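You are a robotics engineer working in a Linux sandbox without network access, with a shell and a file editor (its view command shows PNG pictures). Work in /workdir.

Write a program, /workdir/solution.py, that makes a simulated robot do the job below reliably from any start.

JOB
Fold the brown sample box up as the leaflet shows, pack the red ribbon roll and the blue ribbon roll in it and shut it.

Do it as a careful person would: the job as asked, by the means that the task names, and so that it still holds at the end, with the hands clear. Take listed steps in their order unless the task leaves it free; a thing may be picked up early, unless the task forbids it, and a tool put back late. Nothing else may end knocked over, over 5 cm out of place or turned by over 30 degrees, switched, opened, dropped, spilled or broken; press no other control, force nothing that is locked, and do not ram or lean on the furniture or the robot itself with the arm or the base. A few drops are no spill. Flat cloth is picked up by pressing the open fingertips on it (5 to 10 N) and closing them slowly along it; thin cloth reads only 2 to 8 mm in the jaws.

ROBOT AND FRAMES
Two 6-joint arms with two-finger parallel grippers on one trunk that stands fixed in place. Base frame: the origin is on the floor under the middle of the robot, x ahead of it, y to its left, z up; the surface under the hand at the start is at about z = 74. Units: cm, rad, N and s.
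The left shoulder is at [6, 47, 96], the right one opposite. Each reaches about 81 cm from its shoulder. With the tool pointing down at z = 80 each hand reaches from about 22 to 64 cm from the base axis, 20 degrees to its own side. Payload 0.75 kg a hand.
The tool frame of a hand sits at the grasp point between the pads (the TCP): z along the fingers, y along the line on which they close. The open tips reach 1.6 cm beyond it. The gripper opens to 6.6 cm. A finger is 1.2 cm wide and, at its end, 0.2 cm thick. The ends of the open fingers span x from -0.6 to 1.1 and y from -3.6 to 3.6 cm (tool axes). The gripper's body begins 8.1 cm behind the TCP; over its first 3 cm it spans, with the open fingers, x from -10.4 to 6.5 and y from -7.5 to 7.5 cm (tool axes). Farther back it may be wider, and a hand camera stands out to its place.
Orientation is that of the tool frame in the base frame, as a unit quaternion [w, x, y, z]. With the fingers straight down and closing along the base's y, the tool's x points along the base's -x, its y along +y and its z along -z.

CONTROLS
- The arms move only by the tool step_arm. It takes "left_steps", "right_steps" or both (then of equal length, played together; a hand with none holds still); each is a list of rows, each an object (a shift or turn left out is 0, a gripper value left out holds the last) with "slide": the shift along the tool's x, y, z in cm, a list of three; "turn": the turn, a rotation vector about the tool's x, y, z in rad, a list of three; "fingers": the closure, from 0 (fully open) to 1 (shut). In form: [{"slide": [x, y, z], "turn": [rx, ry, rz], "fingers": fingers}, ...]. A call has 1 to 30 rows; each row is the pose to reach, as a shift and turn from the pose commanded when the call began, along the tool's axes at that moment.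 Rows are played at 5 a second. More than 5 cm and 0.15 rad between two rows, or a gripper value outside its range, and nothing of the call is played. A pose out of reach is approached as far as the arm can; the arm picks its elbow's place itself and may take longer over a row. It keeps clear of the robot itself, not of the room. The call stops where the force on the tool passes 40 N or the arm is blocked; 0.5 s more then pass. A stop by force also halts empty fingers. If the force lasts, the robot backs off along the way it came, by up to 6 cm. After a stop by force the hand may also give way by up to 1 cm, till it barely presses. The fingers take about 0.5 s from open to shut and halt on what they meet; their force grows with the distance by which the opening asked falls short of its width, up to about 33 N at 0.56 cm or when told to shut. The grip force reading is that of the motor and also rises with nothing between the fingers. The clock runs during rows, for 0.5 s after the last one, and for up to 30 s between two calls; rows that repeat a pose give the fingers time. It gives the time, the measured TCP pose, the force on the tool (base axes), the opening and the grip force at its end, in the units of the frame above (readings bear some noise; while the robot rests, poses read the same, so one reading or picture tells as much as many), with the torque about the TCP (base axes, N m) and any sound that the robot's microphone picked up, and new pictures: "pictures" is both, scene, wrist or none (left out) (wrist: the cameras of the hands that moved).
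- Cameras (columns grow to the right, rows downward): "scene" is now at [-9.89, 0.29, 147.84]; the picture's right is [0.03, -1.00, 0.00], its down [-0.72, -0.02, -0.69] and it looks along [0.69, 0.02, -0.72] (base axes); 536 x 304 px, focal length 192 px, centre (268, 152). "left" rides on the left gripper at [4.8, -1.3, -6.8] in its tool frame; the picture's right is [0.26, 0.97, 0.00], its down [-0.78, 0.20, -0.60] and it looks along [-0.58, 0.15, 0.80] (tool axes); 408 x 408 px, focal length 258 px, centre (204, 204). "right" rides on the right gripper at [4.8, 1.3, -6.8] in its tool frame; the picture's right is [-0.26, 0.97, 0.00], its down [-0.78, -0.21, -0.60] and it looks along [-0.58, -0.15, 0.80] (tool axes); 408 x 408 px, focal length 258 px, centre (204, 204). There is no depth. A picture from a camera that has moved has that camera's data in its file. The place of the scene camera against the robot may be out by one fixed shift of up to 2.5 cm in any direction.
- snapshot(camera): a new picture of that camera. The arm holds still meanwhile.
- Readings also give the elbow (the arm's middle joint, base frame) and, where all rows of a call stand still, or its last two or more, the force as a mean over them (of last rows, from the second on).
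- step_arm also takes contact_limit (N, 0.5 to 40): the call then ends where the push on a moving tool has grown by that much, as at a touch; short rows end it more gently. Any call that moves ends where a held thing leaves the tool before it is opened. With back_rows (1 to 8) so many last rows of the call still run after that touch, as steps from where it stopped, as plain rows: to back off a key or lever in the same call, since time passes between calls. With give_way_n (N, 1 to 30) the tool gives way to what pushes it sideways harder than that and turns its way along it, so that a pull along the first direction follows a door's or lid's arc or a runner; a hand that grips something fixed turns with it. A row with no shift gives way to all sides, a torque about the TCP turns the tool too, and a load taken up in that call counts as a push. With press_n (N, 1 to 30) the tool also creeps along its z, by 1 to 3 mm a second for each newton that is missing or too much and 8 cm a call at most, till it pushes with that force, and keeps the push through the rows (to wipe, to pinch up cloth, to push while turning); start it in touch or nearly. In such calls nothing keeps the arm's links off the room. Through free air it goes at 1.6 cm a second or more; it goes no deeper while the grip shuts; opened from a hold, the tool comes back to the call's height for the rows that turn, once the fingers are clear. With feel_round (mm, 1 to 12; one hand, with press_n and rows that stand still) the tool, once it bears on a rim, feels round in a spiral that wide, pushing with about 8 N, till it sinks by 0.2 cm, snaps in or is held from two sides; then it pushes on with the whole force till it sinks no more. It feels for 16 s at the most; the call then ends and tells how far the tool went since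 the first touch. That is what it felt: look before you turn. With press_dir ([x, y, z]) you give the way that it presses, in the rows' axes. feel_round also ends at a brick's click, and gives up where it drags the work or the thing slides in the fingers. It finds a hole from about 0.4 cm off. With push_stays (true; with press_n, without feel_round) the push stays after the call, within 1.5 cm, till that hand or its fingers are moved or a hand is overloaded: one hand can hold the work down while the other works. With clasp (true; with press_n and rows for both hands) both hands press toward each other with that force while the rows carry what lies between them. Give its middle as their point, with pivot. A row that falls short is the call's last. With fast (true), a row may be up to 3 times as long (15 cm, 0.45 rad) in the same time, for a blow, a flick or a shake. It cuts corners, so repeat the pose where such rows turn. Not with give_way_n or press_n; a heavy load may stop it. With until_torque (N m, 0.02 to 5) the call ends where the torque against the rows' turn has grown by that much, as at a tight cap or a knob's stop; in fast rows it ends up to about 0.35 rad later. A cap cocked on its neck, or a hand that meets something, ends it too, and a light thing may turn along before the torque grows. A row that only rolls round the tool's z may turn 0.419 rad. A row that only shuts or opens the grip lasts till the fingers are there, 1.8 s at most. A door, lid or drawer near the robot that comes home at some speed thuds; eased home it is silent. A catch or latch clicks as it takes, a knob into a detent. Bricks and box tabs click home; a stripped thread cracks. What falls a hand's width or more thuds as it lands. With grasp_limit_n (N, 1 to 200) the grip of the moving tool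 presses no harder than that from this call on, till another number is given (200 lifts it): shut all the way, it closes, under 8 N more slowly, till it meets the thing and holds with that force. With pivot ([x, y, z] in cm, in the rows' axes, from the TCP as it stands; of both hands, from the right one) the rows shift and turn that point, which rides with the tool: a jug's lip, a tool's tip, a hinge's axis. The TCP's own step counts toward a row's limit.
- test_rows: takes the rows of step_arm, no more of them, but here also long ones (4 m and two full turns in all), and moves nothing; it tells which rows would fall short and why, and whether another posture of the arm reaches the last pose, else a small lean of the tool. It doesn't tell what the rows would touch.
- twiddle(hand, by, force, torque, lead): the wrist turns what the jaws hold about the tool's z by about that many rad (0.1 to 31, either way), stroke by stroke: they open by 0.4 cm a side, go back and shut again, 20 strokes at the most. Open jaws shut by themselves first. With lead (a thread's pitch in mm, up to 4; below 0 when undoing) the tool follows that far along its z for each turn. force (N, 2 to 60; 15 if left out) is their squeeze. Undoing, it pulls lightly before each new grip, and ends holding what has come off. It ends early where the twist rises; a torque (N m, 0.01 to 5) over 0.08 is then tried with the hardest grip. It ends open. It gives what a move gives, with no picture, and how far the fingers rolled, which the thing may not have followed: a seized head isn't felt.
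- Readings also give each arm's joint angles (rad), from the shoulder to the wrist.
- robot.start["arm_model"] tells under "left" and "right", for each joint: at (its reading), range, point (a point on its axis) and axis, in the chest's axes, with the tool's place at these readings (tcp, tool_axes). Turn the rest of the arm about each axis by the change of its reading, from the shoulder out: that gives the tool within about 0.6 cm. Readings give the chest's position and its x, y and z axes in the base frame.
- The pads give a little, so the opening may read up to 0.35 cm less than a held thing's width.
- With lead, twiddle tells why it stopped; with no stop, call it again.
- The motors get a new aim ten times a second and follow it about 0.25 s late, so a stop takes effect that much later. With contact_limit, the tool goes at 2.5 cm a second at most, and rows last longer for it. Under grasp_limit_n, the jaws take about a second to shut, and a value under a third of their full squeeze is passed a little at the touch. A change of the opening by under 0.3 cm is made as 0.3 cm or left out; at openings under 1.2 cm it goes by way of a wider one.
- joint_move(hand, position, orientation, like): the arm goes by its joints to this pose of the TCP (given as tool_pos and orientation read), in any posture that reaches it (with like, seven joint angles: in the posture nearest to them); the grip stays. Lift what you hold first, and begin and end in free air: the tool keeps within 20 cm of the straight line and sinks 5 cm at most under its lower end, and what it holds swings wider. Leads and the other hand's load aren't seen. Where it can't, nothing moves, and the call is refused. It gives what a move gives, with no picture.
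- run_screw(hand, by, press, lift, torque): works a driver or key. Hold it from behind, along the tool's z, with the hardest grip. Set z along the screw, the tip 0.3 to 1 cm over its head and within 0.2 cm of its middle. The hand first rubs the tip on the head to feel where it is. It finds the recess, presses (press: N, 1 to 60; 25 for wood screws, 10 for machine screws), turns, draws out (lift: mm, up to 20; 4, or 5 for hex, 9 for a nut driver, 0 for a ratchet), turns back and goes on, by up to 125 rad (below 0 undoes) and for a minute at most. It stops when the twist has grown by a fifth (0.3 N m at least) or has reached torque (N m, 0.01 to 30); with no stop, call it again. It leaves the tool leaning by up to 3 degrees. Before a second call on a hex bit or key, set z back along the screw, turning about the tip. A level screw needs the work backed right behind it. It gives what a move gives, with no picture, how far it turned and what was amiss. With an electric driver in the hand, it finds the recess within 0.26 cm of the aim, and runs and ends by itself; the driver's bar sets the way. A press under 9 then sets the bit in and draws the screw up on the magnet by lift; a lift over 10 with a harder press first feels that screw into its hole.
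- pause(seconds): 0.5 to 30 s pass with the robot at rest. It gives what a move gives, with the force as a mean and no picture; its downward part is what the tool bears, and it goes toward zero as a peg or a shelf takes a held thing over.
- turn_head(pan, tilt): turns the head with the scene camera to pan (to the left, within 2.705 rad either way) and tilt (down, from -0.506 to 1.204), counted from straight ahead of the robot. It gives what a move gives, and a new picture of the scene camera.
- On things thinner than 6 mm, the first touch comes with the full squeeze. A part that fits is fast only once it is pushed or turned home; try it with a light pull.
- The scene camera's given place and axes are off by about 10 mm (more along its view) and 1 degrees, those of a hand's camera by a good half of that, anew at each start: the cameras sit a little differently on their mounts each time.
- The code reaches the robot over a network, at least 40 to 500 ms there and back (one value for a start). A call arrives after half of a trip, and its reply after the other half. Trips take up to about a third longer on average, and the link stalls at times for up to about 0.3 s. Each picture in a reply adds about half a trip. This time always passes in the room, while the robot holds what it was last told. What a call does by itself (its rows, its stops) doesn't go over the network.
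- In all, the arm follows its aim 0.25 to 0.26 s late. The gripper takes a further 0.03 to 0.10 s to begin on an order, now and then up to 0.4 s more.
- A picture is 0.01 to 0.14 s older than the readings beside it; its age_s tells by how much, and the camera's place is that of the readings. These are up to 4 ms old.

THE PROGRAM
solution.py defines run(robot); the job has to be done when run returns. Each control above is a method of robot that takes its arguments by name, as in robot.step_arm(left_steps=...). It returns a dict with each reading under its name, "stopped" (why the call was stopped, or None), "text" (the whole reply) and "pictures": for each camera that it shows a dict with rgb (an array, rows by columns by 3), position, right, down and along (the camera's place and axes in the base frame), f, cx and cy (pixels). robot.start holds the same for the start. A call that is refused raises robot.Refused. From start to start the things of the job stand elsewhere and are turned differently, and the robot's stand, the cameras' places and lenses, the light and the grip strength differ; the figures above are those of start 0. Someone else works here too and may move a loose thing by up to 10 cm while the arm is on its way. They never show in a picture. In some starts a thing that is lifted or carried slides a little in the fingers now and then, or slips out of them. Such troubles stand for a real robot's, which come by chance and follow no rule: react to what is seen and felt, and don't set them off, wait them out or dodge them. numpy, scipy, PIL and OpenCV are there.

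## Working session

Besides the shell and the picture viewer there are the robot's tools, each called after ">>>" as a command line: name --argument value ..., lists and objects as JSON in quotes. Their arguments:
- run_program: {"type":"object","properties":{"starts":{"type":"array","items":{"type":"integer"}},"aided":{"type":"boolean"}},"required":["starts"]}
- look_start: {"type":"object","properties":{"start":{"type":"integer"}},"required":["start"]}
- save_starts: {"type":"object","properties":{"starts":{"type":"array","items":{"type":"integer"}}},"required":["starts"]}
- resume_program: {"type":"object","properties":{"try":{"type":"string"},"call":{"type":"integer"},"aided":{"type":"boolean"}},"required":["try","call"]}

Start 0 reads:
t: 0.0
left_tool_pos: [34.98, 4.56, 102.44]
left_orientation: [-0.007, 0.003, 1.0, 0.01]
left_force: [-0.9, 0.0, -0.9]
left_moment: [0.02, 0.0, 0.03]
left_finger_gap: 6.6
left_grip_force: 0.0
left_joint angles: [0.972, 0.627, 0.0, 0.756, 0.0, 1.784, 0.965]
left_elbow: [18.6, 28.52, 116.8]
right_tool_pos: [34.15, -24.05, 101.38]
right_orientation: [-0.007, -0.002, 1.0, -0.006]
right_force: [0.8, -0.3, -0.2]
right_moment: [-0.03, -0.03, -0.01]
right_finger_gap: 6.6
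right_grip_force: 0.0
right_joint angles: [0.684, 0.037, 0.0, 1.682, 0.002, 1.442, 0.679]
right_elbow: [11.5, -42.49, 125.81]
chest position: [0.02, 0.01, 96.01]
chest axes: [[1.0, 0.0, 0.0], [0.0, 1.0, 0.0], [0.0, 0.0, 1.0]]
head pan, tilt: [0.026, 0.806]
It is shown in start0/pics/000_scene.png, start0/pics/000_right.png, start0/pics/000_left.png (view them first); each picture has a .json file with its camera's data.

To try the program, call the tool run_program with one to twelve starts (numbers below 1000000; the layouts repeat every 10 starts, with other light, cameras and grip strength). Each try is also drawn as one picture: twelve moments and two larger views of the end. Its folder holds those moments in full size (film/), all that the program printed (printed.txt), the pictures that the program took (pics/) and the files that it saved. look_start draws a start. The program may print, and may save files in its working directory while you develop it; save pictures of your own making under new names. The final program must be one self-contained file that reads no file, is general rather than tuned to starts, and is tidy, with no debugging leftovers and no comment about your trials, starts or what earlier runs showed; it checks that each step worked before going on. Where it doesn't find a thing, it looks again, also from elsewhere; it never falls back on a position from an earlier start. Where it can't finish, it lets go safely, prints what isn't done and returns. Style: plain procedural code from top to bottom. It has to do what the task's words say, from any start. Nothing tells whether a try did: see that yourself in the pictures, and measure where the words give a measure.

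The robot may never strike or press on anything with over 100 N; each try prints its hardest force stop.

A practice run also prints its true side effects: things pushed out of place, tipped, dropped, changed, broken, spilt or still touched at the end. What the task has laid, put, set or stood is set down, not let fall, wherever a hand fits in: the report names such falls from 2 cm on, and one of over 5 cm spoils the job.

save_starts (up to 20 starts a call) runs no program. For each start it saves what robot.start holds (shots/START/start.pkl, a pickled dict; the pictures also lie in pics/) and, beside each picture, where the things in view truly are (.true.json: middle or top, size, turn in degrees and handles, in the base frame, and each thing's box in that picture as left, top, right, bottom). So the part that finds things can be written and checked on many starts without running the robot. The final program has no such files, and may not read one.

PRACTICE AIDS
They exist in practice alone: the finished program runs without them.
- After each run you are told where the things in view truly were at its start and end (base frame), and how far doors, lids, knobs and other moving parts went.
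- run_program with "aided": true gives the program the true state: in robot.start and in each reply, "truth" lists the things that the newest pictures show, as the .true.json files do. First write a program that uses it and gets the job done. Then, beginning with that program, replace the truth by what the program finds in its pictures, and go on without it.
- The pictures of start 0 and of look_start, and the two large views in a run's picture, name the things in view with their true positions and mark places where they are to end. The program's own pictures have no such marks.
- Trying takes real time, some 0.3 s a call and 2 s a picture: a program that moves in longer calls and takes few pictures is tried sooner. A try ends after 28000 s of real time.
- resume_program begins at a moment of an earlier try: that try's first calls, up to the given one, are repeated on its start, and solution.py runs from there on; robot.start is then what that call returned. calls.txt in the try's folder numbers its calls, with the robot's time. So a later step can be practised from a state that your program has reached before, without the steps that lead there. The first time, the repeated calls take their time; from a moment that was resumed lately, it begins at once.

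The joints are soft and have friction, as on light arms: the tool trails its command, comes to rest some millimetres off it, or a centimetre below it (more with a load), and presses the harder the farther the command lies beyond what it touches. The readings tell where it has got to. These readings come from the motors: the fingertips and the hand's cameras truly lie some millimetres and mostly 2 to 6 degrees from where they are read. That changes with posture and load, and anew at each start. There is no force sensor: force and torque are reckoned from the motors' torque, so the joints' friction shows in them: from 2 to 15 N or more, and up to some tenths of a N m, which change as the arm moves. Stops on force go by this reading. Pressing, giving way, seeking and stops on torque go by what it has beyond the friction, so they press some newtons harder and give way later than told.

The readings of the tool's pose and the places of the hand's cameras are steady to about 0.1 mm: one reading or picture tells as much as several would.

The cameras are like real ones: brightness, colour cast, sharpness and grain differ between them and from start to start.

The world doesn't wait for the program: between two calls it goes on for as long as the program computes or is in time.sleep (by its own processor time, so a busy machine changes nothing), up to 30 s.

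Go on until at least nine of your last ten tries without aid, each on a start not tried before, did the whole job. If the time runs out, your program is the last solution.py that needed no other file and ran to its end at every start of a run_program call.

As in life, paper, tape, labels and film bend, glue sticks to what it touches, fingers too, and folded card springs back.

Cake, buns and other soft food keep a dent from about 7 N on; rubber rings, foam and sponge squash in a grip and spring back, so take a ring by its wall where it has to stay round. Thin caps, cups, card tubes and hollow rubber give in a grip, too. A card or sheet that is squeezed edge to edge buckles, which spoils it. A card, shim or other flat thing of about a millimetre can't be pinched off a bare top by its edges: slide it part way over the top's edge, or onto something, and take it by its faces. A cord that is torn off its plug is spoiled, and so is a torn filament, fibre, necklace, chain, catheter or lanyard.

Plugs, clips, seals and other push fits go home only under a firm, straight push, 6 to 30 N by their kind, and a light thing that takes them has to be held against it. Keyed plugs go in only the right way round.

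```bash
cd /workdir; ls -laR . | head -50; cat start0/pics/*.json; nproc; free -g; python3 -c "import cv2, numpy, scipy; print(cv2.__version__, numpy.__version__, scipy.__version__)"
```

```text
.:
total 16
drwxr-xr-x  4 agent agent 4096 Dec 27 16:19 .
drwxr-xr-x 22 root  root  4096 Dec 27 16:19 ..
drwxr-xr-x  2 agent agent 4096 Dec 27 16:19 pics
drwxr-xr-x  3 agent agent 4096 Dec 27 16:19 start0

./pics:
total 8
drwxr-xr-x 2 agent agent 4096 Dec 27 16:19 .
drwxr-xr-x 4 agent agent 4096 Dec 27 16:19 ..

./start0:
total 12
drwxr-xr-x 3 agent agent 4096 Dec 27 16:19 .
drwxr-xr-x 4 agent agent 4096 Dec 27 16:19 ..
drwxr-xr-x 2 agent agent 4096 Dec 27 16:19 pics

./start0/pics:
total 680
drwxr-xr-x 2 agent agent   4096 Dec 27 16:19 .
drwxr-xr-x 3 agent agent   4096 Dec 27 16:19 ..
-rw-r--r-- 1 agent agent    192 Jan  1  1970 000_left.json
-rw-r--r-- 1 agent agent 188455 Jan  1  1970 000_left.png
-rw-r--r-- 1 agent agent    198 Jan  1  1970 000_right.json
-rw-r--r-- 1 agent agent 228731 Jan  1  1970 000_right.png
-rw-r--r-- 1 agent agent    195 Jan  1  1970 000_scene.json
-rw-r--r-- 1 agent agent 252862 Jan  1  1970 000_scene.png
{"position": [30.32, 3.2, 109.14], "right": [-0.2501, 0.9679, 0.025], "down": [0.7857, 0.1879, 0.5893], "along": [0.5657, 0.167, -0.8075], "f": 258.5, "cx": 204.0, "cy": 204.0, "age_s": 0.044}{"position": [29.52, -22.72, 108.2], "right": [0.2521, 0.9675, -0.0148], "down": [0.7858, -0.1957, 0.5867], "along": [0.5647, -0.1595, -0.8097], "f": 258.5, "cx": 204.0, "cy": 204.0, "age_s": 0.043}{"position": [-9.89, 0.29, 147.84], "right": [0.0265, -0.9996, 0.0], "down": [-0.7212, -0.0191, -0.6924], "along": [0.6922, 0.0184, -0.7215], "f": 191.8, "cx": 268.0, "cy": 152.0, "age_s": 0.039}2
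               total        used        free      shared  buff/cache   available
Mem:               3           0           3           0           0           3
Swap:              0           0           0
4.12.0 2.3.5 1.16.1
```

View /workdir/start0/pics/000_scene.png

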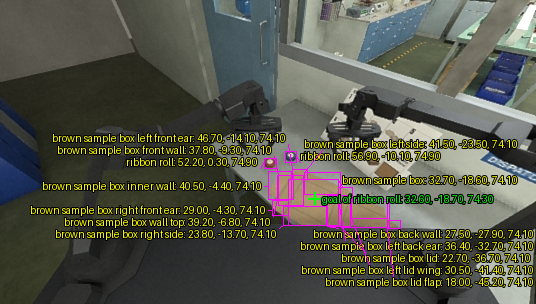

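View /workdir/start0/pics/000_right.png

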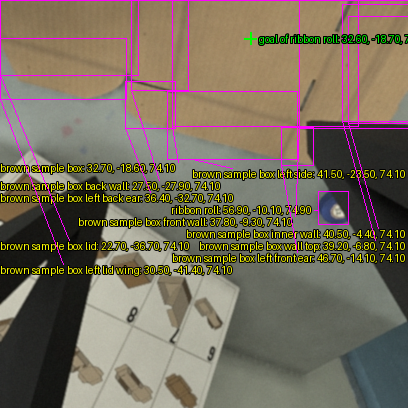

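View /workdir/start0/pics/000_left.png

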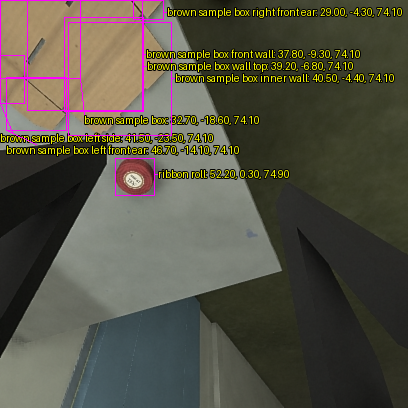

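>>> save_starts --starts '[0,1,2,3,4,5,6,7,8,9,10,11,12,13,14,15,16,17,18,19]'

```text
shots/0: start.pkl, pics/000_scene.true.json, pics/000_right.true.json, pics/000_left.true.json
shots/1: start.pkl, pics/000_scene.true.json, pics/000_right.true.json, pics/000_left.true.json
shots/2: start.pkl, pics/000_scene.true.json, pics/000_right.true.json, pics/000_left.true.json
shots/3: start.pkl, pics/000_scene.true.json, pics/000_right.true.json, pics/000_left.true.json
shots/4: start.pkl, pics/000_scene.true.json, pics/000_right.true.json, pics/000_left.true.json
shots/5: start.pkl, pics/000_scene.true.json, pics/000_right.true.json, pics/000_left.true.json
shots/6: start.pkl, pics/000_scene.true.json, pics/000_right.true.json, pics/000_left.true.json
shots/7: start.pkl, pics/000_scene.true.json, pics/000_right.true.json, pics/000_left.true.json
shots/8: start.pkl, pics/000_scene.true.json, pics/000_right.true.json, pics/000_left.true.json
shots/9: start.pkl, pics/000_scene.true.json, pics/000_right.true.json, pics/000_left.true.json
shots/10: start.pkl, pics/000_scene.true.json, pics/000_right.true.json, pics/000_left.true.json
shots/11: start.pkl, pics/000_scene.true.json, pics/000_right.true.json, pics/000_left.true.json
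shots/12: start.pkl, pics/000_scene.true.json, pics/000_right.true.json, pics/000_left.true.json
shots/13: start.pkl, pics/000_scene.true.json, pics/000_right.true.json, pics/000_left.true.json
shots/14: start.pkl, pics/000_scene.true.json, pics/000_right.true.json, pics/000_left.true.json
shots/15: start.pkl, pics/000_scene.true.json, pics/000_right.true.json, pics/000_left.true.json
shots/16: start.pkl, pics/000_scene.true.json, pics/000_right.true.json, pics/000_left.true.json
shots/17: start.pkl, pics/000_scene.true.json, pics/000_right.true.json, pics/000_left.true.json
shots/18: start.pkl, pics/000_scene.true.json, pics/000_right.true.json, pics/000_left.true.json
shots/19: start.pkl, pics/000_scene.true.json, pics/000_right.true.json, pics/000_left.true.json
```

>>> look_start --start 1

```text
t: 0.0
left_tool_pos: [30.18, 33.05, 102.12]
left_orientation: [-0.007, 0.002, 1.0, 0.004]
left_force: [-0.1, 0.0, 0.1]
left_moment: [-0.01, 0.01, -0.04]
left_finger_gap: 6.6
left_grip_force: 0.0
left_joint angles: [0.522, -0.243, 0.0, 1.963, 0.0, 1.44, 0.52]
left_elbow: [4.81, 47.69, 126.59]
right_tool_pos: [39.59, -59.96, 93.2]
right_orientation: [-0.012, 0.002, 1.0, 0.004]
right_force: [-0.3, 0.1, -0.1]
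right_moment: [0.01, 0.01, -0.03]
right_finger_gap: 6.6
right_grip_force: 0.0
right_joint angles: [-0.367, 0.106, 0.0, 1.878, 0.0, 1.185, -0.365]
right_elbow: [14.49, -50.3, 125.19]
chest position: [0.01, 0.01, 95.98]
chest axes: [[1.0, -0.0004, 0.0], [0.0004, 1.0, 0.0], [0.0, 0.0, 1.0]]
head pan, tilt: [0.03, 0.915]
pictures: runs/002_start1/pics/000_scene.png, runs/002_start1/pics/000_right.png, runs/002_start1/pics/000_left.png
```

```bash
cd /workdir; ls shots/0 shots/0/pics; cat shots/0/pics/000_scene.true.json | python3 -m json.tool | tr -d '\n ' ; echo; python3 -c "
import pickle
s=pickle.load(open('shots/0/start.pkl','rb'))
for k,v in s.items():
    if k=='pictures':
        for c,p in v.items(): print(c,{a:(b.shape if hasattr(b,'shape') else b) for a,b in p.items()})
    else: print(k,repr(v))
"
```

```text
shots/0:
pics
start.pkl

shots/0/pics:
000_left.json
000_left.png
000_left.true.json
000_right.json
000_right.png
000_right.true.json
000_scene.json
000_scene.png
000_scene.true.json
{"time_s":0.0,"things":[{"name":"brownsamplebox","centre":[32.7,-18.6,74.1],"size":[15.3,16.3,0.3],"yaw":151.0,"tilt":0,"foot_top_z":[74.0,74.3],"box":[288,179,338,225]},{"name":"ribbonroll","centre":[52.2,0.3,74.9],"size":[5.6,5.6,1.9],"yaw":-117.0,"tilt":0,"foot_top_z":[74.0,75.9],"box":[264,158,276,168]},{"name":"brownsampleboxinside","top":[32.6,-18.7,74.3],"size":[12.6,12.6],"yaw":151.0},{"name":"ribbonroll","centre":[56.9,-10.1,74.9],"size":[5.6,5.6,1.9],"yaw":-171.0,"tilt":0,"foot_top_z":[74.0,75.9],"box":[285,151,296,162]},{"name":"brownsampleboxleftside","centre":[41.5,-23.5,74.1],"moves":"turns","axis":[-0.48,-0.88,0.0],"pivot":[39.4,-22.3,74.1],"now":-0.0,"shut_open":[90.0,0.0],"box":[304,172,340,194]},{"name":"brownsampleboxbackwall","centre":[27.5,-27.9,74.1],"moves":"turns","axis":[-0.88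,0.48,0.0],"pivot":[28.7,-25.7,74.1],"now":-0.0,"shut_open":[90.0,0.0],"box":[327,195,350,226]},{"name":"brownsampleboxleftbackear","centre":[36.4,-32.7,74.1],"handles":[[34.5,-34.1,74.1]],"moves":"turns","axis":[-0.88,0.48,0.0],"pivot":[37.8,-30.4,74.1],"now":0.0,"shut_open":[90.0,0.0],"box":[338,187,352,200]},{"name":"brownsampleboxrightfrontear","centre":[29.0,-4.3,74.1],"handles":[[30.5,-2.5,74.1]],"moves":"turns","axis":[0.88,-0.48,0.0],"pivot":[27.5,-6.8,74.1],"now":-0.0,"shut_open":[90.0,0.0],"box":[272,200,288,215]},{"name":"brownsampleboxinnerwall","centre":[40.5,-4.4,74.1],"handles":[[41.3,-3.0,74.1]],"moves":"turns","axis":[0.88,-0.48,0.0],"pivot":[39.3,-6.6,74.1],"now":0.0,"shut_open":[90.0,0.0],"box":[268,171,291,199]},{"name":"brownsampleboxwalltop","centre":[39.2,-6.8,74.1],"moves":"turns","axis":[0.88,-0.48,0.0],"pivot":[39.0,-7.2,74.1],"now":-0.0,"shut_open":[90.0,0.0],"box":[277,175,293,199]},{"name":"brownsampleboxrightside","centre":[23.8,-13.7,74.1],"moves":"turns","axis":[0.48,0.88,0.0],"pivot":[26.0,-14.9,74.1],"now":-0.0,"shut_open":[90.0,0.0],"box":[283,206,326,225]},{"name":"brownsampleboxfrontwall","centre":[37.8,-9.3,74.1],"moves":"turns","axis":[0.88,-0.48,0.0],"pivot":[36.6,-11.4,74.1],"now":-0.0,"shut_open":[90.0,0.0],"box":[278,175,303,205]},{"name":"brownsampleboxleftfrontear","centre":[46.7,-14.1,74.1],"handles":[[46.9,-11.6,74.1]],"moves":"turns","axis":[0.88,-0.48,0.0],"pivot":[45.4,-16.7,74.1],"now":-0.0,"shut_open":[90.0,0.0],"box":[292,169,307,179]},{"name":"brownsampleboxlid","centre":[22.7,-36.7,74.1],"moves":"turns","axis":[-0.88,0.48,0.0],"pivot":[26.4,-30.0,74.1],"now":0.0,"shut_open":[90.0,0.0],"box":[341,201,389,227]},{"name":"brownsampleboxleftlidwing","centre":[30.5,-41.4,74.1],"handles":[[31.2,-43.1,74.1]],"moves":"turns","axis":[-0.48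,-0.88,0.0],"pivot":[29.0,-40.2,74.1],"now":0.0,"shut_open":[90.0,0.0],"box":[351,199,387,218]},{"name":"brownsampleboxlidflap","centre":[18.0,-45.2,74.1],"handles":[[17.4,-46.3,74.1]],"moves":"turns","axis":[-0.88,0.48,0.0],"pivot":[19.0,-43.4,74.1],"now":0.0,"shut_open":[90.0,0.0],"box":[387,220,400,228]}]}
stopped None
text 't: 0.0\nleft_tool_pos: [34.98, 4.56, 102.44]\nleft_orientation: [-0.007, 0.003, 1.0, 0.01]\nleft_force: [-0.9, 0.0, -0.9]\nleft_moment: [0.02, 0.0, 0.03]\nleft_finger_gap: 6.6\nleft_grip_force: 0.0\nleft_joint angles: [0.972, 0.627, 0.0, 0.756, 0.0, 1.784, 0.965]\nleft_elbow: [18.6, 28.52, 116.8]\nright_tool_pos: [34.15, -24.05, 101.38]\nright_orientation: [-0.007, -0.002, 1.0, -0.006]\nright_force: [0.8, -0.3, -0.2]\nright_moment: [-0.03, -0.03, -0.01]\nright_finger_gap: 6.6\nright_grip_force: 0.0\nright_joint angles: [0.684, 0.037, 0.0, 1.682, 0.002, 1.442, 0.679]\nright_elbow: [11.5, -42.49, 125.81]\nchest position: [0.02, 0.01, 96.01]\nchest axes: [[1.0, 0.0, 0.0], [0.0, 1.0, 0.0], [0.0, 0.0, 1.0]]\nhead pan, tilt: [0.026, 0.806]'
t 0.0
left_tool_pos [34.98, 4.56, 102.44]
left_orientation [-0.007, 0.003, 1.0, 0.01]
left_force [-0.9, 0.0, -0.9]
left_moment [0.02, 0.0, 0.03]
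left_finger_gap 6.6
left_grip_force 0.0
left_joint angles [0.972, 0.627, 0.0, 0.756, 0.0, 1.784, 0.965]
left_elbow [18.6, 28.52, 116.8]
right_tool_pos [34.15, -24.05, 101.38]
right_orientation [-0.007, -0.002, 1.0, -0.006]
right_force [0.8, -0.3, -0.2]
right_moment [-0.03, -0.03, -0.01]
right_finger_gap 6.6
right_grip_force 0.0
right_joint angles [0.684, 0.037, 0.0, 1.682, 0.002, 1.442, 0.679]
right_elbow [11.5, -42.49, 125.81]
chest position [0.02, 0.01, 96.01]
chest axes [[1.0, 0.0, 0.0], [0.0, 1.0, 0.0], [0.0, 0.0, 1.0]]
head pan, tilt [0.026, 0.806]
scene {'position': (3,), 'right': (3,), 'down': (3,), 'along': (3,), 'f': 191.8, 'cx': 268.0, 'cy': 152.0, 'age_s': 0.039, 'rgb': (304, 536, 3)}
right {'position': (3,), 'right': (3,), 'down': (3,), 'along': (3,), 'f': 258.5, 'cx': 204.0, 'cy': 204.0, 'age_s': 0.043, 'rgb': (408, 408, 3)}
left {'position': (3,), 'right': (3,), 'down': (3,), 'along': (3,), 'f': 258.5, 'cx': 204.0, 'cy': 204.0, 'age_s': 0.044, 'rgb': (408, 408, 3)}
arm_model {'left': {'at': [0.97162, 0.62692, 0.0, 0.75608, 0.00017, 1.78442, 0.96499], 'range': [[-3.05433, 3.05433], [-1.81514, 1.22173], [0.0, 0.0], [0.03491, 3.10669], [-3.05433, 3.05433], [-1.8326, 2.19911], [-3.05433, 3.05433]], 'point': [[6.0, 47.0, -4.8], [6.0, 47.0, 0.0], [6.0, 47.0, 0.0], [18.64, 28.48, 20.8], [29.72, 12.26, 24.54], [35.26, 4.14, 26.4], [35.11, 4.37, 15.93]], 'axis': [[0.0, 0.0, -1.0], [0.8258, 0.5639, 0.0], [0.0, 0.0, 0.0], [0.8258, 0.5639, 0.0], [-0.554, 0.8113, -0.1867], [0.8258, 0.5639, -0.0001], [0.0146, -0.0212, 0.9997]], 'slides': [False, False, False, False, False, False, False], 'tcp': [34.98, 4.57, 6.44], 'tool_axes': [[-0.9999, 0.0058, 0.014], [0.0061, 0.9998, 0.0211], [-0.0138, 0.0212, -0.9997]]}, 'right': {'at': [0.68365, 0.03665, 0.0, 1.68215, 0.00087, 1.44217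, 0.67858], 'range': [[-3.05433, 3.05433], [-1.81514, 1.22173], [0.0, 0.0], [0.03491, 3.10669], [-3.05433, 3.05433], [-1.8326, 2.19911], [-3.05433, 3.05433]], 'point': [[6.0, -47.0, -4.81], [6.0, -47.0, 0.0], [6.0, -47.0, 0.0], [11.47, -42.55, 29.76], [26.8, -30.05, 26.81], [34.47, -23.81, 25.34], [34.31, -23.93, 14.87]], 'axis': [[0.0, 0.0, 1.0], [-0.6316, 0.7753, 0.0], [0.0, 0.0, 0.0], [-0.6316, 0.7753, 0.0], [0.7669, 0.6247, -0.1474], [-0.6315, 0.7754, 0.0009], [-0.0156, -0.0115, -0.9998]], 'slides': [False, False, False, False, False, False, False], 'tcp': [34.17, -24.04, 5.37], 'tool_axes': [[-0.9999, -0.004, 0.0148], [-0.0042, 0.9999, -0.0114], [-0.0148, -0.0115, -0.9998]]}}
```

```bash
cd /workdir; mkdir -p v; cat > mont.py <<'E'
import sys, cv2, numpy as np
def mont(files,out,cols=2,scale=1.0,crop=None):
    ims=[]
    for f in files:
        im=cv2.imread(f) if isinstance(f,str) else f
        if crop: im=im[crop[1]:crop[3],crop[0]:crop[2]]
        im=cv2.resize(im,None,fx=scale,fy=scale,interpolation=cv2.INTER_CUBIC if scale>1 else cv2.INTER_AREA)
        if isinstance(f,str): cv2.putText(im,'/'.join(f.split('/')[-3:]).replace('pics/','')[-34:],(3,12),0,0.4,(0,255,255),1)
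        ims.append(im)
    h=max(i.shape[0] for i in ims); w=max(i.shape[1] for i in ims)
    rows=(len(ims)+cols-1)//cols
    M=np.zeros((rows*h,cols*w,3),np.uint8)
    for k,i in enumerate(ims):
        M[k//cols*h:k//cols*h+i.shape[0],k%cols*w:k%cols*w+i.shape[1]]=i
    cv2.imwrite(out,M)
if __name__=='__main__':
    mont(sys.argv[4:],sys.argv[1],int(sys.argv[2]),float(sys.argv[3]))
E
python3 mont.py v/a.png 3 1 shots/{0,1,2,3,4,5,6,7,8,9}/pics/000_scene.png
```

```text
(no output)
```

View /workdir/v/a.png

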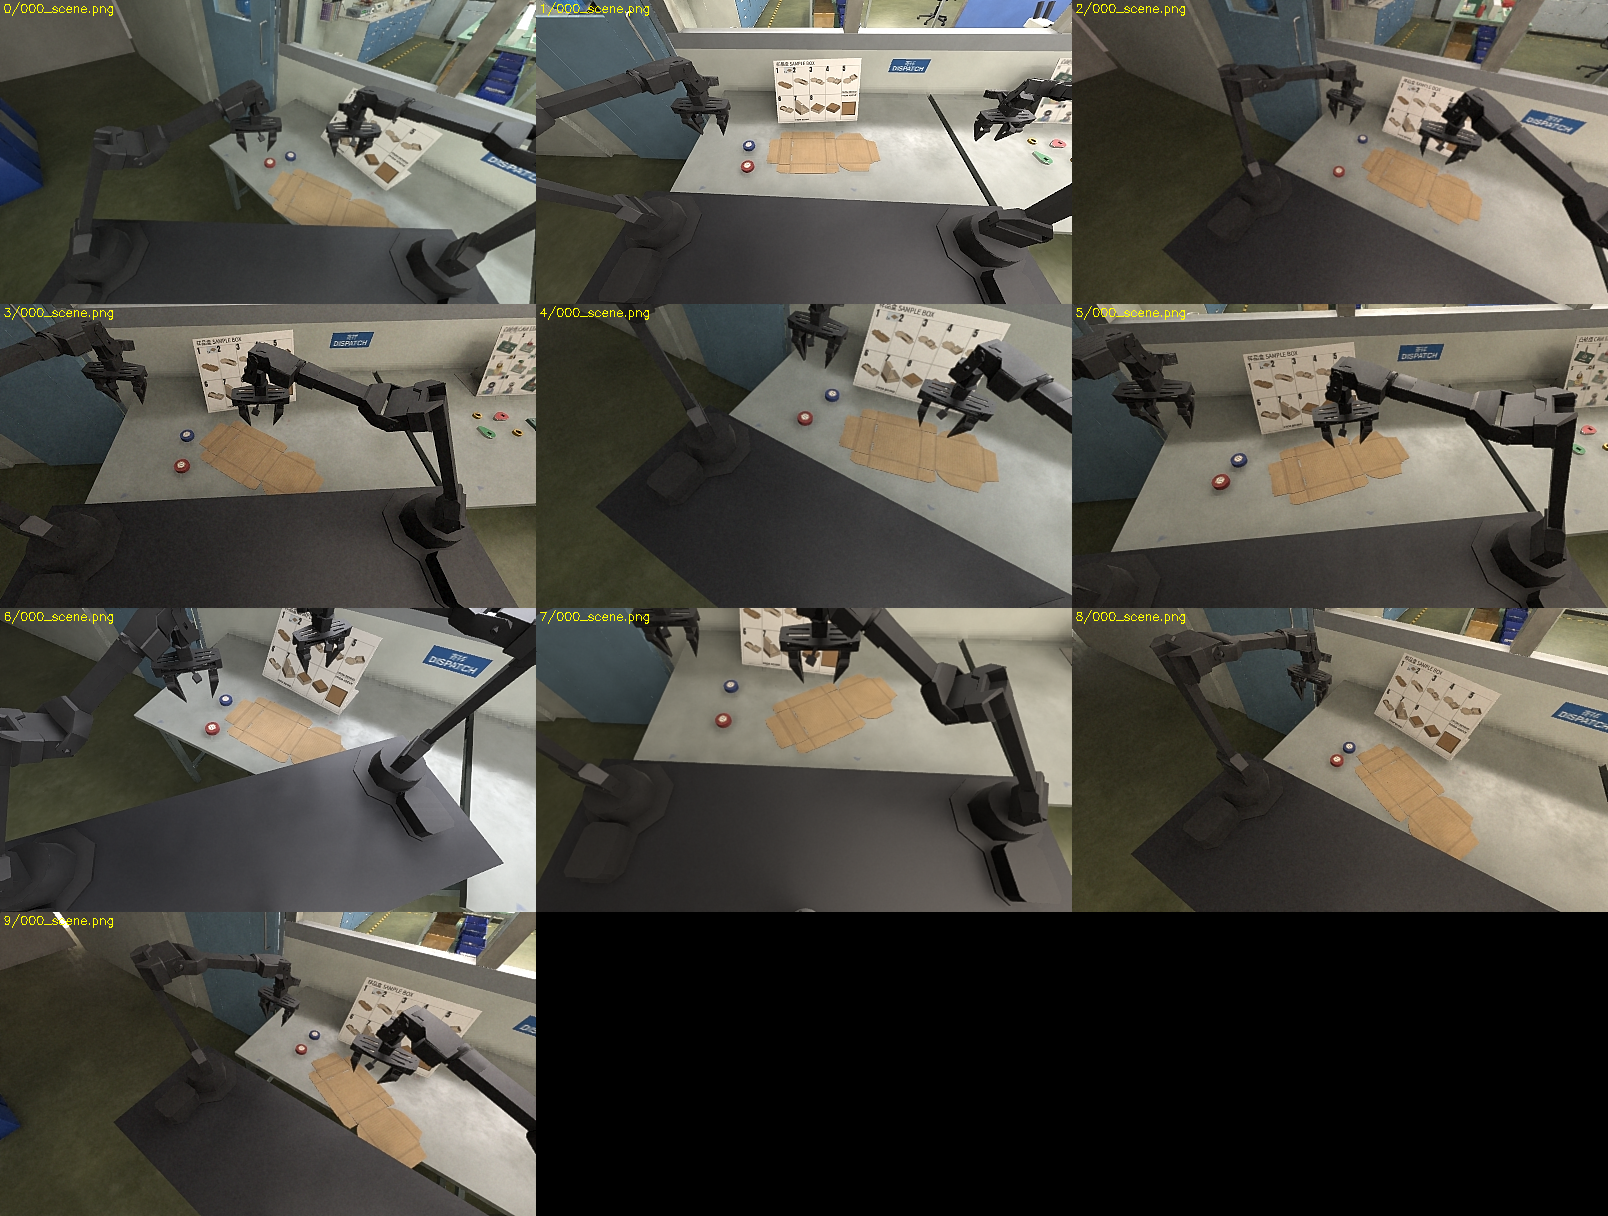

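```bash
cd /workdir; cat > tru.py <<'E'
import json,numpy as np,pickle
for s in range(20):
    T={}
    rolls=[]
    for c in ['scene','left','right']:
        d=json.load(open(f'shots/{s}/pics/000_{c}.true.json'))
        for t in d['things']:
            if t['name']=='ribbon roll':
                if c=='scene': rolls.append(t)
            else: T[t['name'].replace('brown sample box','').strip()]=t
    b=T['']
    st=pickle.load(open(f'shots/{s}/start.pkl','rb'))
    print(s,b['centre'],b['size'],b['yaw'],T['inside']['size'],[(r['centre'],r['size']) for r in rolls], st['scene']['f'],st['left']['f'], st['head pan, tilt'],st['chest position'])
    if s in(1,2):
        y=np.radians(b['yaw']);R=np.array([[np.cos(y),np.sin(y),0],[-np.sin(y),np.cos(y),0],[0,0,1]])
        for n,t in T.items():
            f=lambda p:np.round(R@(np.array(p)-b['centre']),1).tolist()
            if 'pivot' in t: print('   ',n,'c',f(t['centre']),'piv',f(t['pivot']),'ax',np.round(R@t['axis'],1),[f(h) for h in t.get('handles',[])],t['shut_open'])
            else: print('   ',n,t)
E
python3 tru.py
```

```text
Traceback (most recent call last):
  File "/workdir/tru.py", line 13, in <module>
    print(s,b['centre'],b['size'],b['yaw'],T['inside']['size'],[(r['centre'],r['size']) for r in rolls], st['scene']['f'],st['left']['f'], st['head pan, tilt'],st['chest position'])
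                                                                                                         ~~^^^^^^^^^
KeyError: 'scene'
```

```bash
cd /workdir; python3 mont.py v/a.png 5 0.8 shots/{0,1,2,3,4,5,6,7,8,9}/pics/000_{left,right}.png
```

```text
(no output)
```

View /workdir/v/a.png

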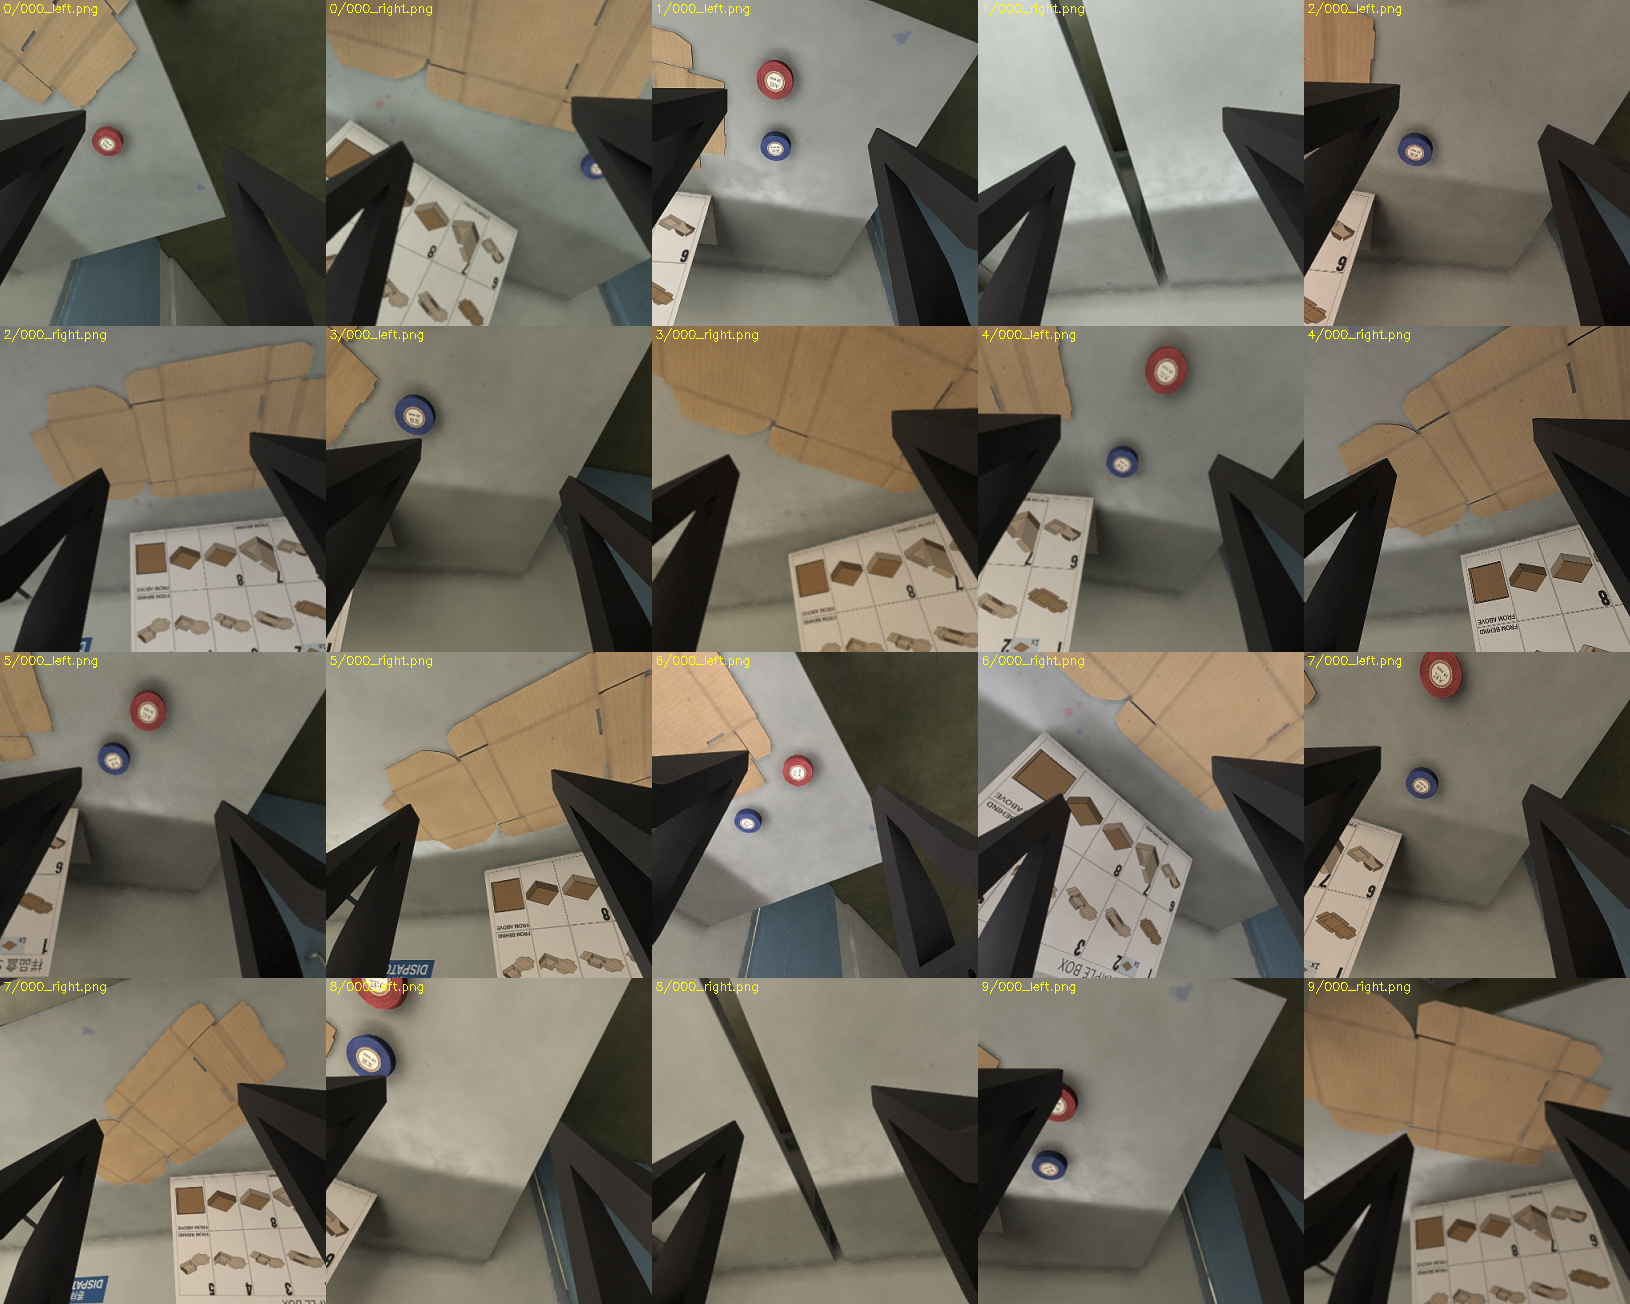

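```bash
cd /workdir; sed -i "s/st\['scene'\]/st['pictures']['scene']/; s/st\['left'\]/st['pictures']['left']/" tru.py; python3 tru.py
```

```text
0 [32.7, -18.6, 74.1] [15.3, 16.3, 0.3] 151.0 [12.6, 12.6] [([52.2, 0.3, 74.9], [5.6, 5.6, 1.9]), ([56.9, -10.1, 74.9], [5.6, 5.6, 1.9])] 191.8 258.5 [0.026, 0.806] [0.02, 0.01, 96.01]
1 [45.9, 3.9, 74.1] [15.3, 16.3, 0.3] -178.0 [12.6, 12.6] [([35.3, 30.0, 74.9], [5.6, 5.6, 1.9]), ([47.2, 32.2, 74.9], [5.6, 5.6, 1.9])] 193.1 258.5 [0.03, 0.915] [0.01, 0.01, 95.98]
     {'name': 'brown sample box', 'centre': [45.9, 3.9, 74.1], 'size': [15.3, 16.3, 0.3], 'yaw': -178.0, 'tilt': 0, 'foot_top_z': [74.0, 74.3]}
    inside {'name': 'brown sample box inside', 'top': [45.9, 3.8, 74.3], 'size': [12.6, 12.6], 'yaw': -178.0}
    right front ear c [10.1, -10.8, 0.0] piv [10.2, -7.8, 0.0] ax [-1. -0.  0.] [[9.8, -12.9, 0.0]] [90.0, 0.0]
    inner wall c [0.0, -16.2, 0.0] piv [0.0, -13.8, 0.0] ax [-1. -0.  0.] [[0.1, -17.8, 0.0]] [90.0, 0.0]
    wall top c [0.0, -13.4, 0.0] piv [0.0, -13.1, 0.0] ax [-1. -0.  0.] [] [90.0, 0.0]
    front wall c [0.0, -10.7, 0.0] piv [0.0, -8.2, 0.0] ax [-1. -0.  0.] [] [90.0, 0.0]
    lid flap c [-0.2, 30.3, 0.0] piv [-0.2, 28.3, 0.0] ax [1. 0. 0.] [[-0.3, 31.6, 0.0]] [90.0, 0.0]
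    right side c [10.1, 0.0, 0.0] piv [7.6, 0.0, 0.0] ax [ 0. -1.  0.] [] [90.0, 0.0]
    left front ear c [-10.1, -10.9, 0.0] piv [-10.2, -7.9, 0.0] ax [-1. -0.  0.] [[-9.1, -13.1, 0.0]] [90.0, 0.0]
    loom cam {'name': 'loom cam', 'centre': [45.8, -99.5, 74.6], 'size': [7.0, 4.6, 1.2], 'yaw': 25.0, 'tilt': 0, 'foot_top_z': [74.0, 75.2]}
2 [46.4, 2.5, 74.1] [15.3, 16.3, 0.3] 176.0 [12.6, 12.6] [([32.7, 29.4, 74.9], [5.6, 5.6, 1.9]), ([57.8, 28.4, 74.9], [5.6, 5.6, 1.9])] 184.5 258.5 [0.511, 0.84] [0.01, 0.0, 96.0]
     {'name': 'brown sample box', 'centre': [46.4, 2.5, 74.1], 'size': [15.3, 16.3, 0.3], 'yaw': 176.0, 'tilt': 0, 'foot_top_z': [74.0, 74.3], 'box': [202, 71, 336, 191]}
    inside {'name': 'brown sample box inside', 'top': [46.4, 2.3, 74.3], 'size': [12.6, 12.6], 'yaw': 176.0}
    inner wall c [-0.1, -16.1, 0.0] piv [-0.1, -13.7, 0.0] ax [-1.  0.  0.] [[-0.2, -17.8, 0.0]] [90.0, 0.0]
    right back ear c [10.2, 10.5, 0.0] piv [10.2, 7.7, 0.0] ax [ 1. -0.  0.] [[9.7, 12.6, 0.0]] [90.0, 0.0]
    right side c [10.1, -0.1, 0.0] piv [7.6, -0.1, 0.0] ax [-0. -1.  0.] [] [90.0, 0.0]
    wall top c [-0.1, -13.4, 0.0] piv [-0.1, -13.0, 0.0] ax [-1.  0.  0.] [] [90.0, 0.0]
    back wall c [0.1, 10.6, 0.0] piv [0.0, 8.1, 0.0] ax [ 1. -0.  0.] [] [90.0, 0.0]
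    right front ear c [10.0, -10.8, 0.0] piv [10.1, -7.9, 0.0] ax [-1.  0.  0.] [[9.5, -13.1, 0.0]] [90.0, 0.0]
    front wall c [-0.1, -10.6, 0.0] piv [-0.0, -8.1, 0.0] ax [-1.  0.  0.] [] [90.0, 0.0]
    right lid wing c [9.3, 21.0, 0.0] piv [7.3, 20.7, 0.0] ax [-0. -1.  0.] [[10.6, 22.1, 0.0]] [90.0, 0.0]
    lid c [0.2, 20.8, 0.0] piv [0.1, 13.0, 0.0] ax [ 1. -0.  0.] [] [90.0, 0.0]
    left front ear c [-10.2, -10.7, 0.0] piv [-10.3, -7.7, 0.0] ax [-1.  0.  0.] [[-9.2, -13.0, 0.0]] [90.0, 0.0]
    left back ear c [-10.1, 10.6, 0.0] piv [-10.2, 7.9, 0.0] ax [ 1. -0.  0.] [[-9.0, 12.7, 0.0]] [90.0, 0.0]
    left side c [-10.1, 0.1, 0.0] piv [-7.6, 0.1, 0.0] ax [0. 1. 0.] [] [90.0, 0.0]
3 [41.5, 4.2, 74.1] [15.3, 16.3, 0.3] 144.0 [12.6, 12.6] [([35.3, 28.0, 74.9], [5.6, 5.6, 1.9]), ([50.6, 28.4, 74.9], [5.6, 5.6, 1.9])] 213.3 258.5 [-0.063, 0.962] [0.0, -0.01, 96.0]
4 [43.5, 1.9, 74.1] [15.3, 16.3, 0.3] -166.0 [12.6, 12.6] [([35.5, 33.8, 74.9], [5.6, 5.6, 1.9]), ([50.9, 31.0, 74.9], [5.6, 5.6, 1.9])] 246.8 258.5 [0.553, 1.033] [-0.0, 0.0, 95.99]
5 [46.3, -1.5, 74.1] [15.3, 16.3, 0.3] -168.0 [12.6, 12.6] [([42.6, 33.1, 74.9], [5.6, 5.6, 1.9]), ([51.7, 28.6, 74.9], [5.6, 5.6, 1.9])] 248.0 258.5 [-0.105, 0.852] [-0.01, -0.02, 96.0]
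6 [41.6, -20.1, 74.1] [15.3, 16.3, 0.3] 130.0 [12.6, 12.6] [([46.8, 2.8, 74.9], [5.6, 5.6, 1.9]), ([61.0, -5.5, 74.9], [5.6, 5.6, 1.9])] 211.6 258.5 [-0.291, 1.047] [-0.02, 0.01, 96.0]
7 [44.5, -2.0, 74.1] [15.3, 16.3, 0.3] -150.0 [12.6, 12.6] [([39.6, 32.3, 74.9], [5.6, 5.6, 1.9]), ([56.7, 32.9, 74.9], [5.6, 5.6, 1.9])] 237.9 258.5 [0.045, 1.063] [-0.0, 0.01, 95.99]
8 [41.0, 6.5, 74.1] [15.3, 16.3, 0.3] 152.0 [12.6, 12.6] [([36.6, 31.9, 74.9], [5.6, 5.6, 1.9]), ([45.5, 30.8, 74.9], [5.6, 5.6, 1.9])] 211.7 258.5 [0.51, 0.906] [-0.01, 0.01, 96.01]
9 [39.8, 1.6, 74.1] [15.3, 16.3, 0.3] 152.0 [12.6, 12.6] [([46.2, 28.6, 74.9], [5.6, 5.6, 1.9]), ([58.6, 27.8, 74.9], [5.6, 5.6, 1.9])] 191.6 258.5 [0.607, 0.934] [0.01, 0.0, 96.02]
10 [32.7, -18.6, 74.1] [15.3, 16.3, 0.3] 151.0 [12.6, 12.6] [([52.2, 0.3, 74.9], [5.6, 5.6, 1.9]), ([56.9, -10.1, 74.9], [5.6, 5.6, 1.9])] 208.6 258.5 [0.204, 0.888] [0.0, -0.0, 95.99]
11 [45.9, 3.9, 74.1] [15.3, 16.3, 0.3] -178.0 [12.6, 12.6] [([35.3, 30.0, 74.9], [5.6, 5.6, 1.9]), ([47.2, 32.2, 74.9], [5.6, 5.6, 1.9])] 218.8 258.5 [0.368, 1.07] [-0.0, 0.02, 96.0]
12 [46.4, 2.5, 74.1] [15.3, 16.3, 0.3] 176.0 [12.6, 12.6] [([32.7, 29.4, 74.9], [5.6, 5.6, 1.9]), ([57.8, 28.4, 74.9], [5.6, 5.6, 1.9])] 220.9 258.5 [0.314, 0.998] [0.0, -0.0, 95.99]
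13 [41.5, 4.2, 74.1] [15.3, 16.3, 0.3] 144.0 [12.6, 12.6] [([35.3, 28.0, 74.9], [5.6, 5.6, 1.9]), ([50.6, 28.4, 74.9], [5.6, 5.6, 1.9])] 215.5 258.5 [0.161, 1.114] [0.0, -0.01, 96.0]
14 [43.5, 1.9, 74.1] [15.3, 16.3, 0.3] -166.0 [12.6, 12.6] [([35.5, 33.8, 74.9], [5.6, 5.6, 1.9]), ([50.9, 31.0, 74.9], [5.6, 5.6, 1.9])] 224.3 258.5 [0.347, 0.949] [0.0, 0.01, 96.0]
15 [46.3, -1.5, 74.1] [15.3, 16.3, 0.3] -168.0 [12.6, 12.6] [([42.6, 33.1, 74.9], [5.6, 5.6, 1.9]), ([51.7, 28.6, 74.9], [5.6, 5.6, 1.9])] 223.3 258.5 [-0.122, 0.859] [0.03, -0.01, 95.99]
16 [41.6, -20.1, 74.1] [15.3, 16.3, 0.3] 130.0 [12.6, 12.6] [([46.8, 2.8, 74.9], [5.6, 5.6, 1.9]), ([61.0, -5.5, 74.9], [5.6, 5.6, 1.9])] 190.0 258.5 [0.042, 0.771] [-0.0, -0.0, 95.99]
17 [44.5, -2.0, 74.1] [15.3, 16.3, 0.3] -150.0 [12.6, 12.6] [([39.6, 32.3, 74.9], [5.6, 5.6, 1.9]), ([56.7, 32.9, 74.9], [5.6, 5.6, 1.9])] 217.0 258.5 [-0.124, 0.862] [0.01, 0.01, 96.0]
18 [41.0, 6.5, 74.1] [15.3, 16.3, 0.3] 152.0 [12.6, 12.6] [([36.6, 31.9, 74.9], [5.6, 5.6, 1.9]), ([45.5, 30.8, 74.9], [5.6, 5.6, 1.9])] 240.7 258.5 [0.592, 1.035] [0.01, 0.01, 96.0]
19 [39.8, 1.6, 74.1] [15.3, 16.3, 0.3] 152.0 [12.6, 12.6] [([46.2, 28.6, 74.9], [5.6, 5.6, 1.9]), ([58.6, 27.8, 74.9], [5.6, 5.6, 1.9])] 208.3 258.5 [-0.066, 0.969] [0.02, -0.0, 95.99]
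```

```bash
cd /workdir; cat > solution.py <<'E'
import numpy as np, json
from scipy.spatial.transform import Rotation as Rot
def q2R(q): return Rot.from_quat([q[1],q[2],q[3],q[0]]).as_matrix()
def R2q(R):
    q=Rot.from_matrix(R).as_quat(); return [float(q[3]),float(q[0]),float(q[1]),float(q[2])]
DOWN=np.diag([-1.,1,-1])
def ori(yaw=0,pitch=0):
    return Rot.from_euler('z',yaw,degrees=True).as_matrix()@Rot.from_euler('y',-pitch,degrees=True).as_matrix()@DOWN
def run(robot):
    print(robot.start.keys())
    print([m for m in dir(robot) if not m.startswith('_')])
    for p,R in [([50,14,96],ori(0,35)),([52,3,98],ori(0,35)),([52,14,90],ori(0,35)),([52,3,90],ori(0,35)),([40,18,95],ori(0,-30)),([40,3,95],ori(0,-30))]:
        try:
            r=robot.joint_move(hand='left',position=p,orientation=R2q(R))
            print(p,r['text'])
            r=robot.snapshot(camera='left')
            print(r.keys(), r['text'])
        except robot.Refused as e: print('refused',e)
    r=robot.step_arm(left_steps=[{'fingers':1}]*3,pictures='both')
    print(r['text'])
    print(robot.test_rows(left_steps=[{'slide':[0,0,10]},{'slide':[-40,0,10]}]))
E
```

```text
(no output)
```

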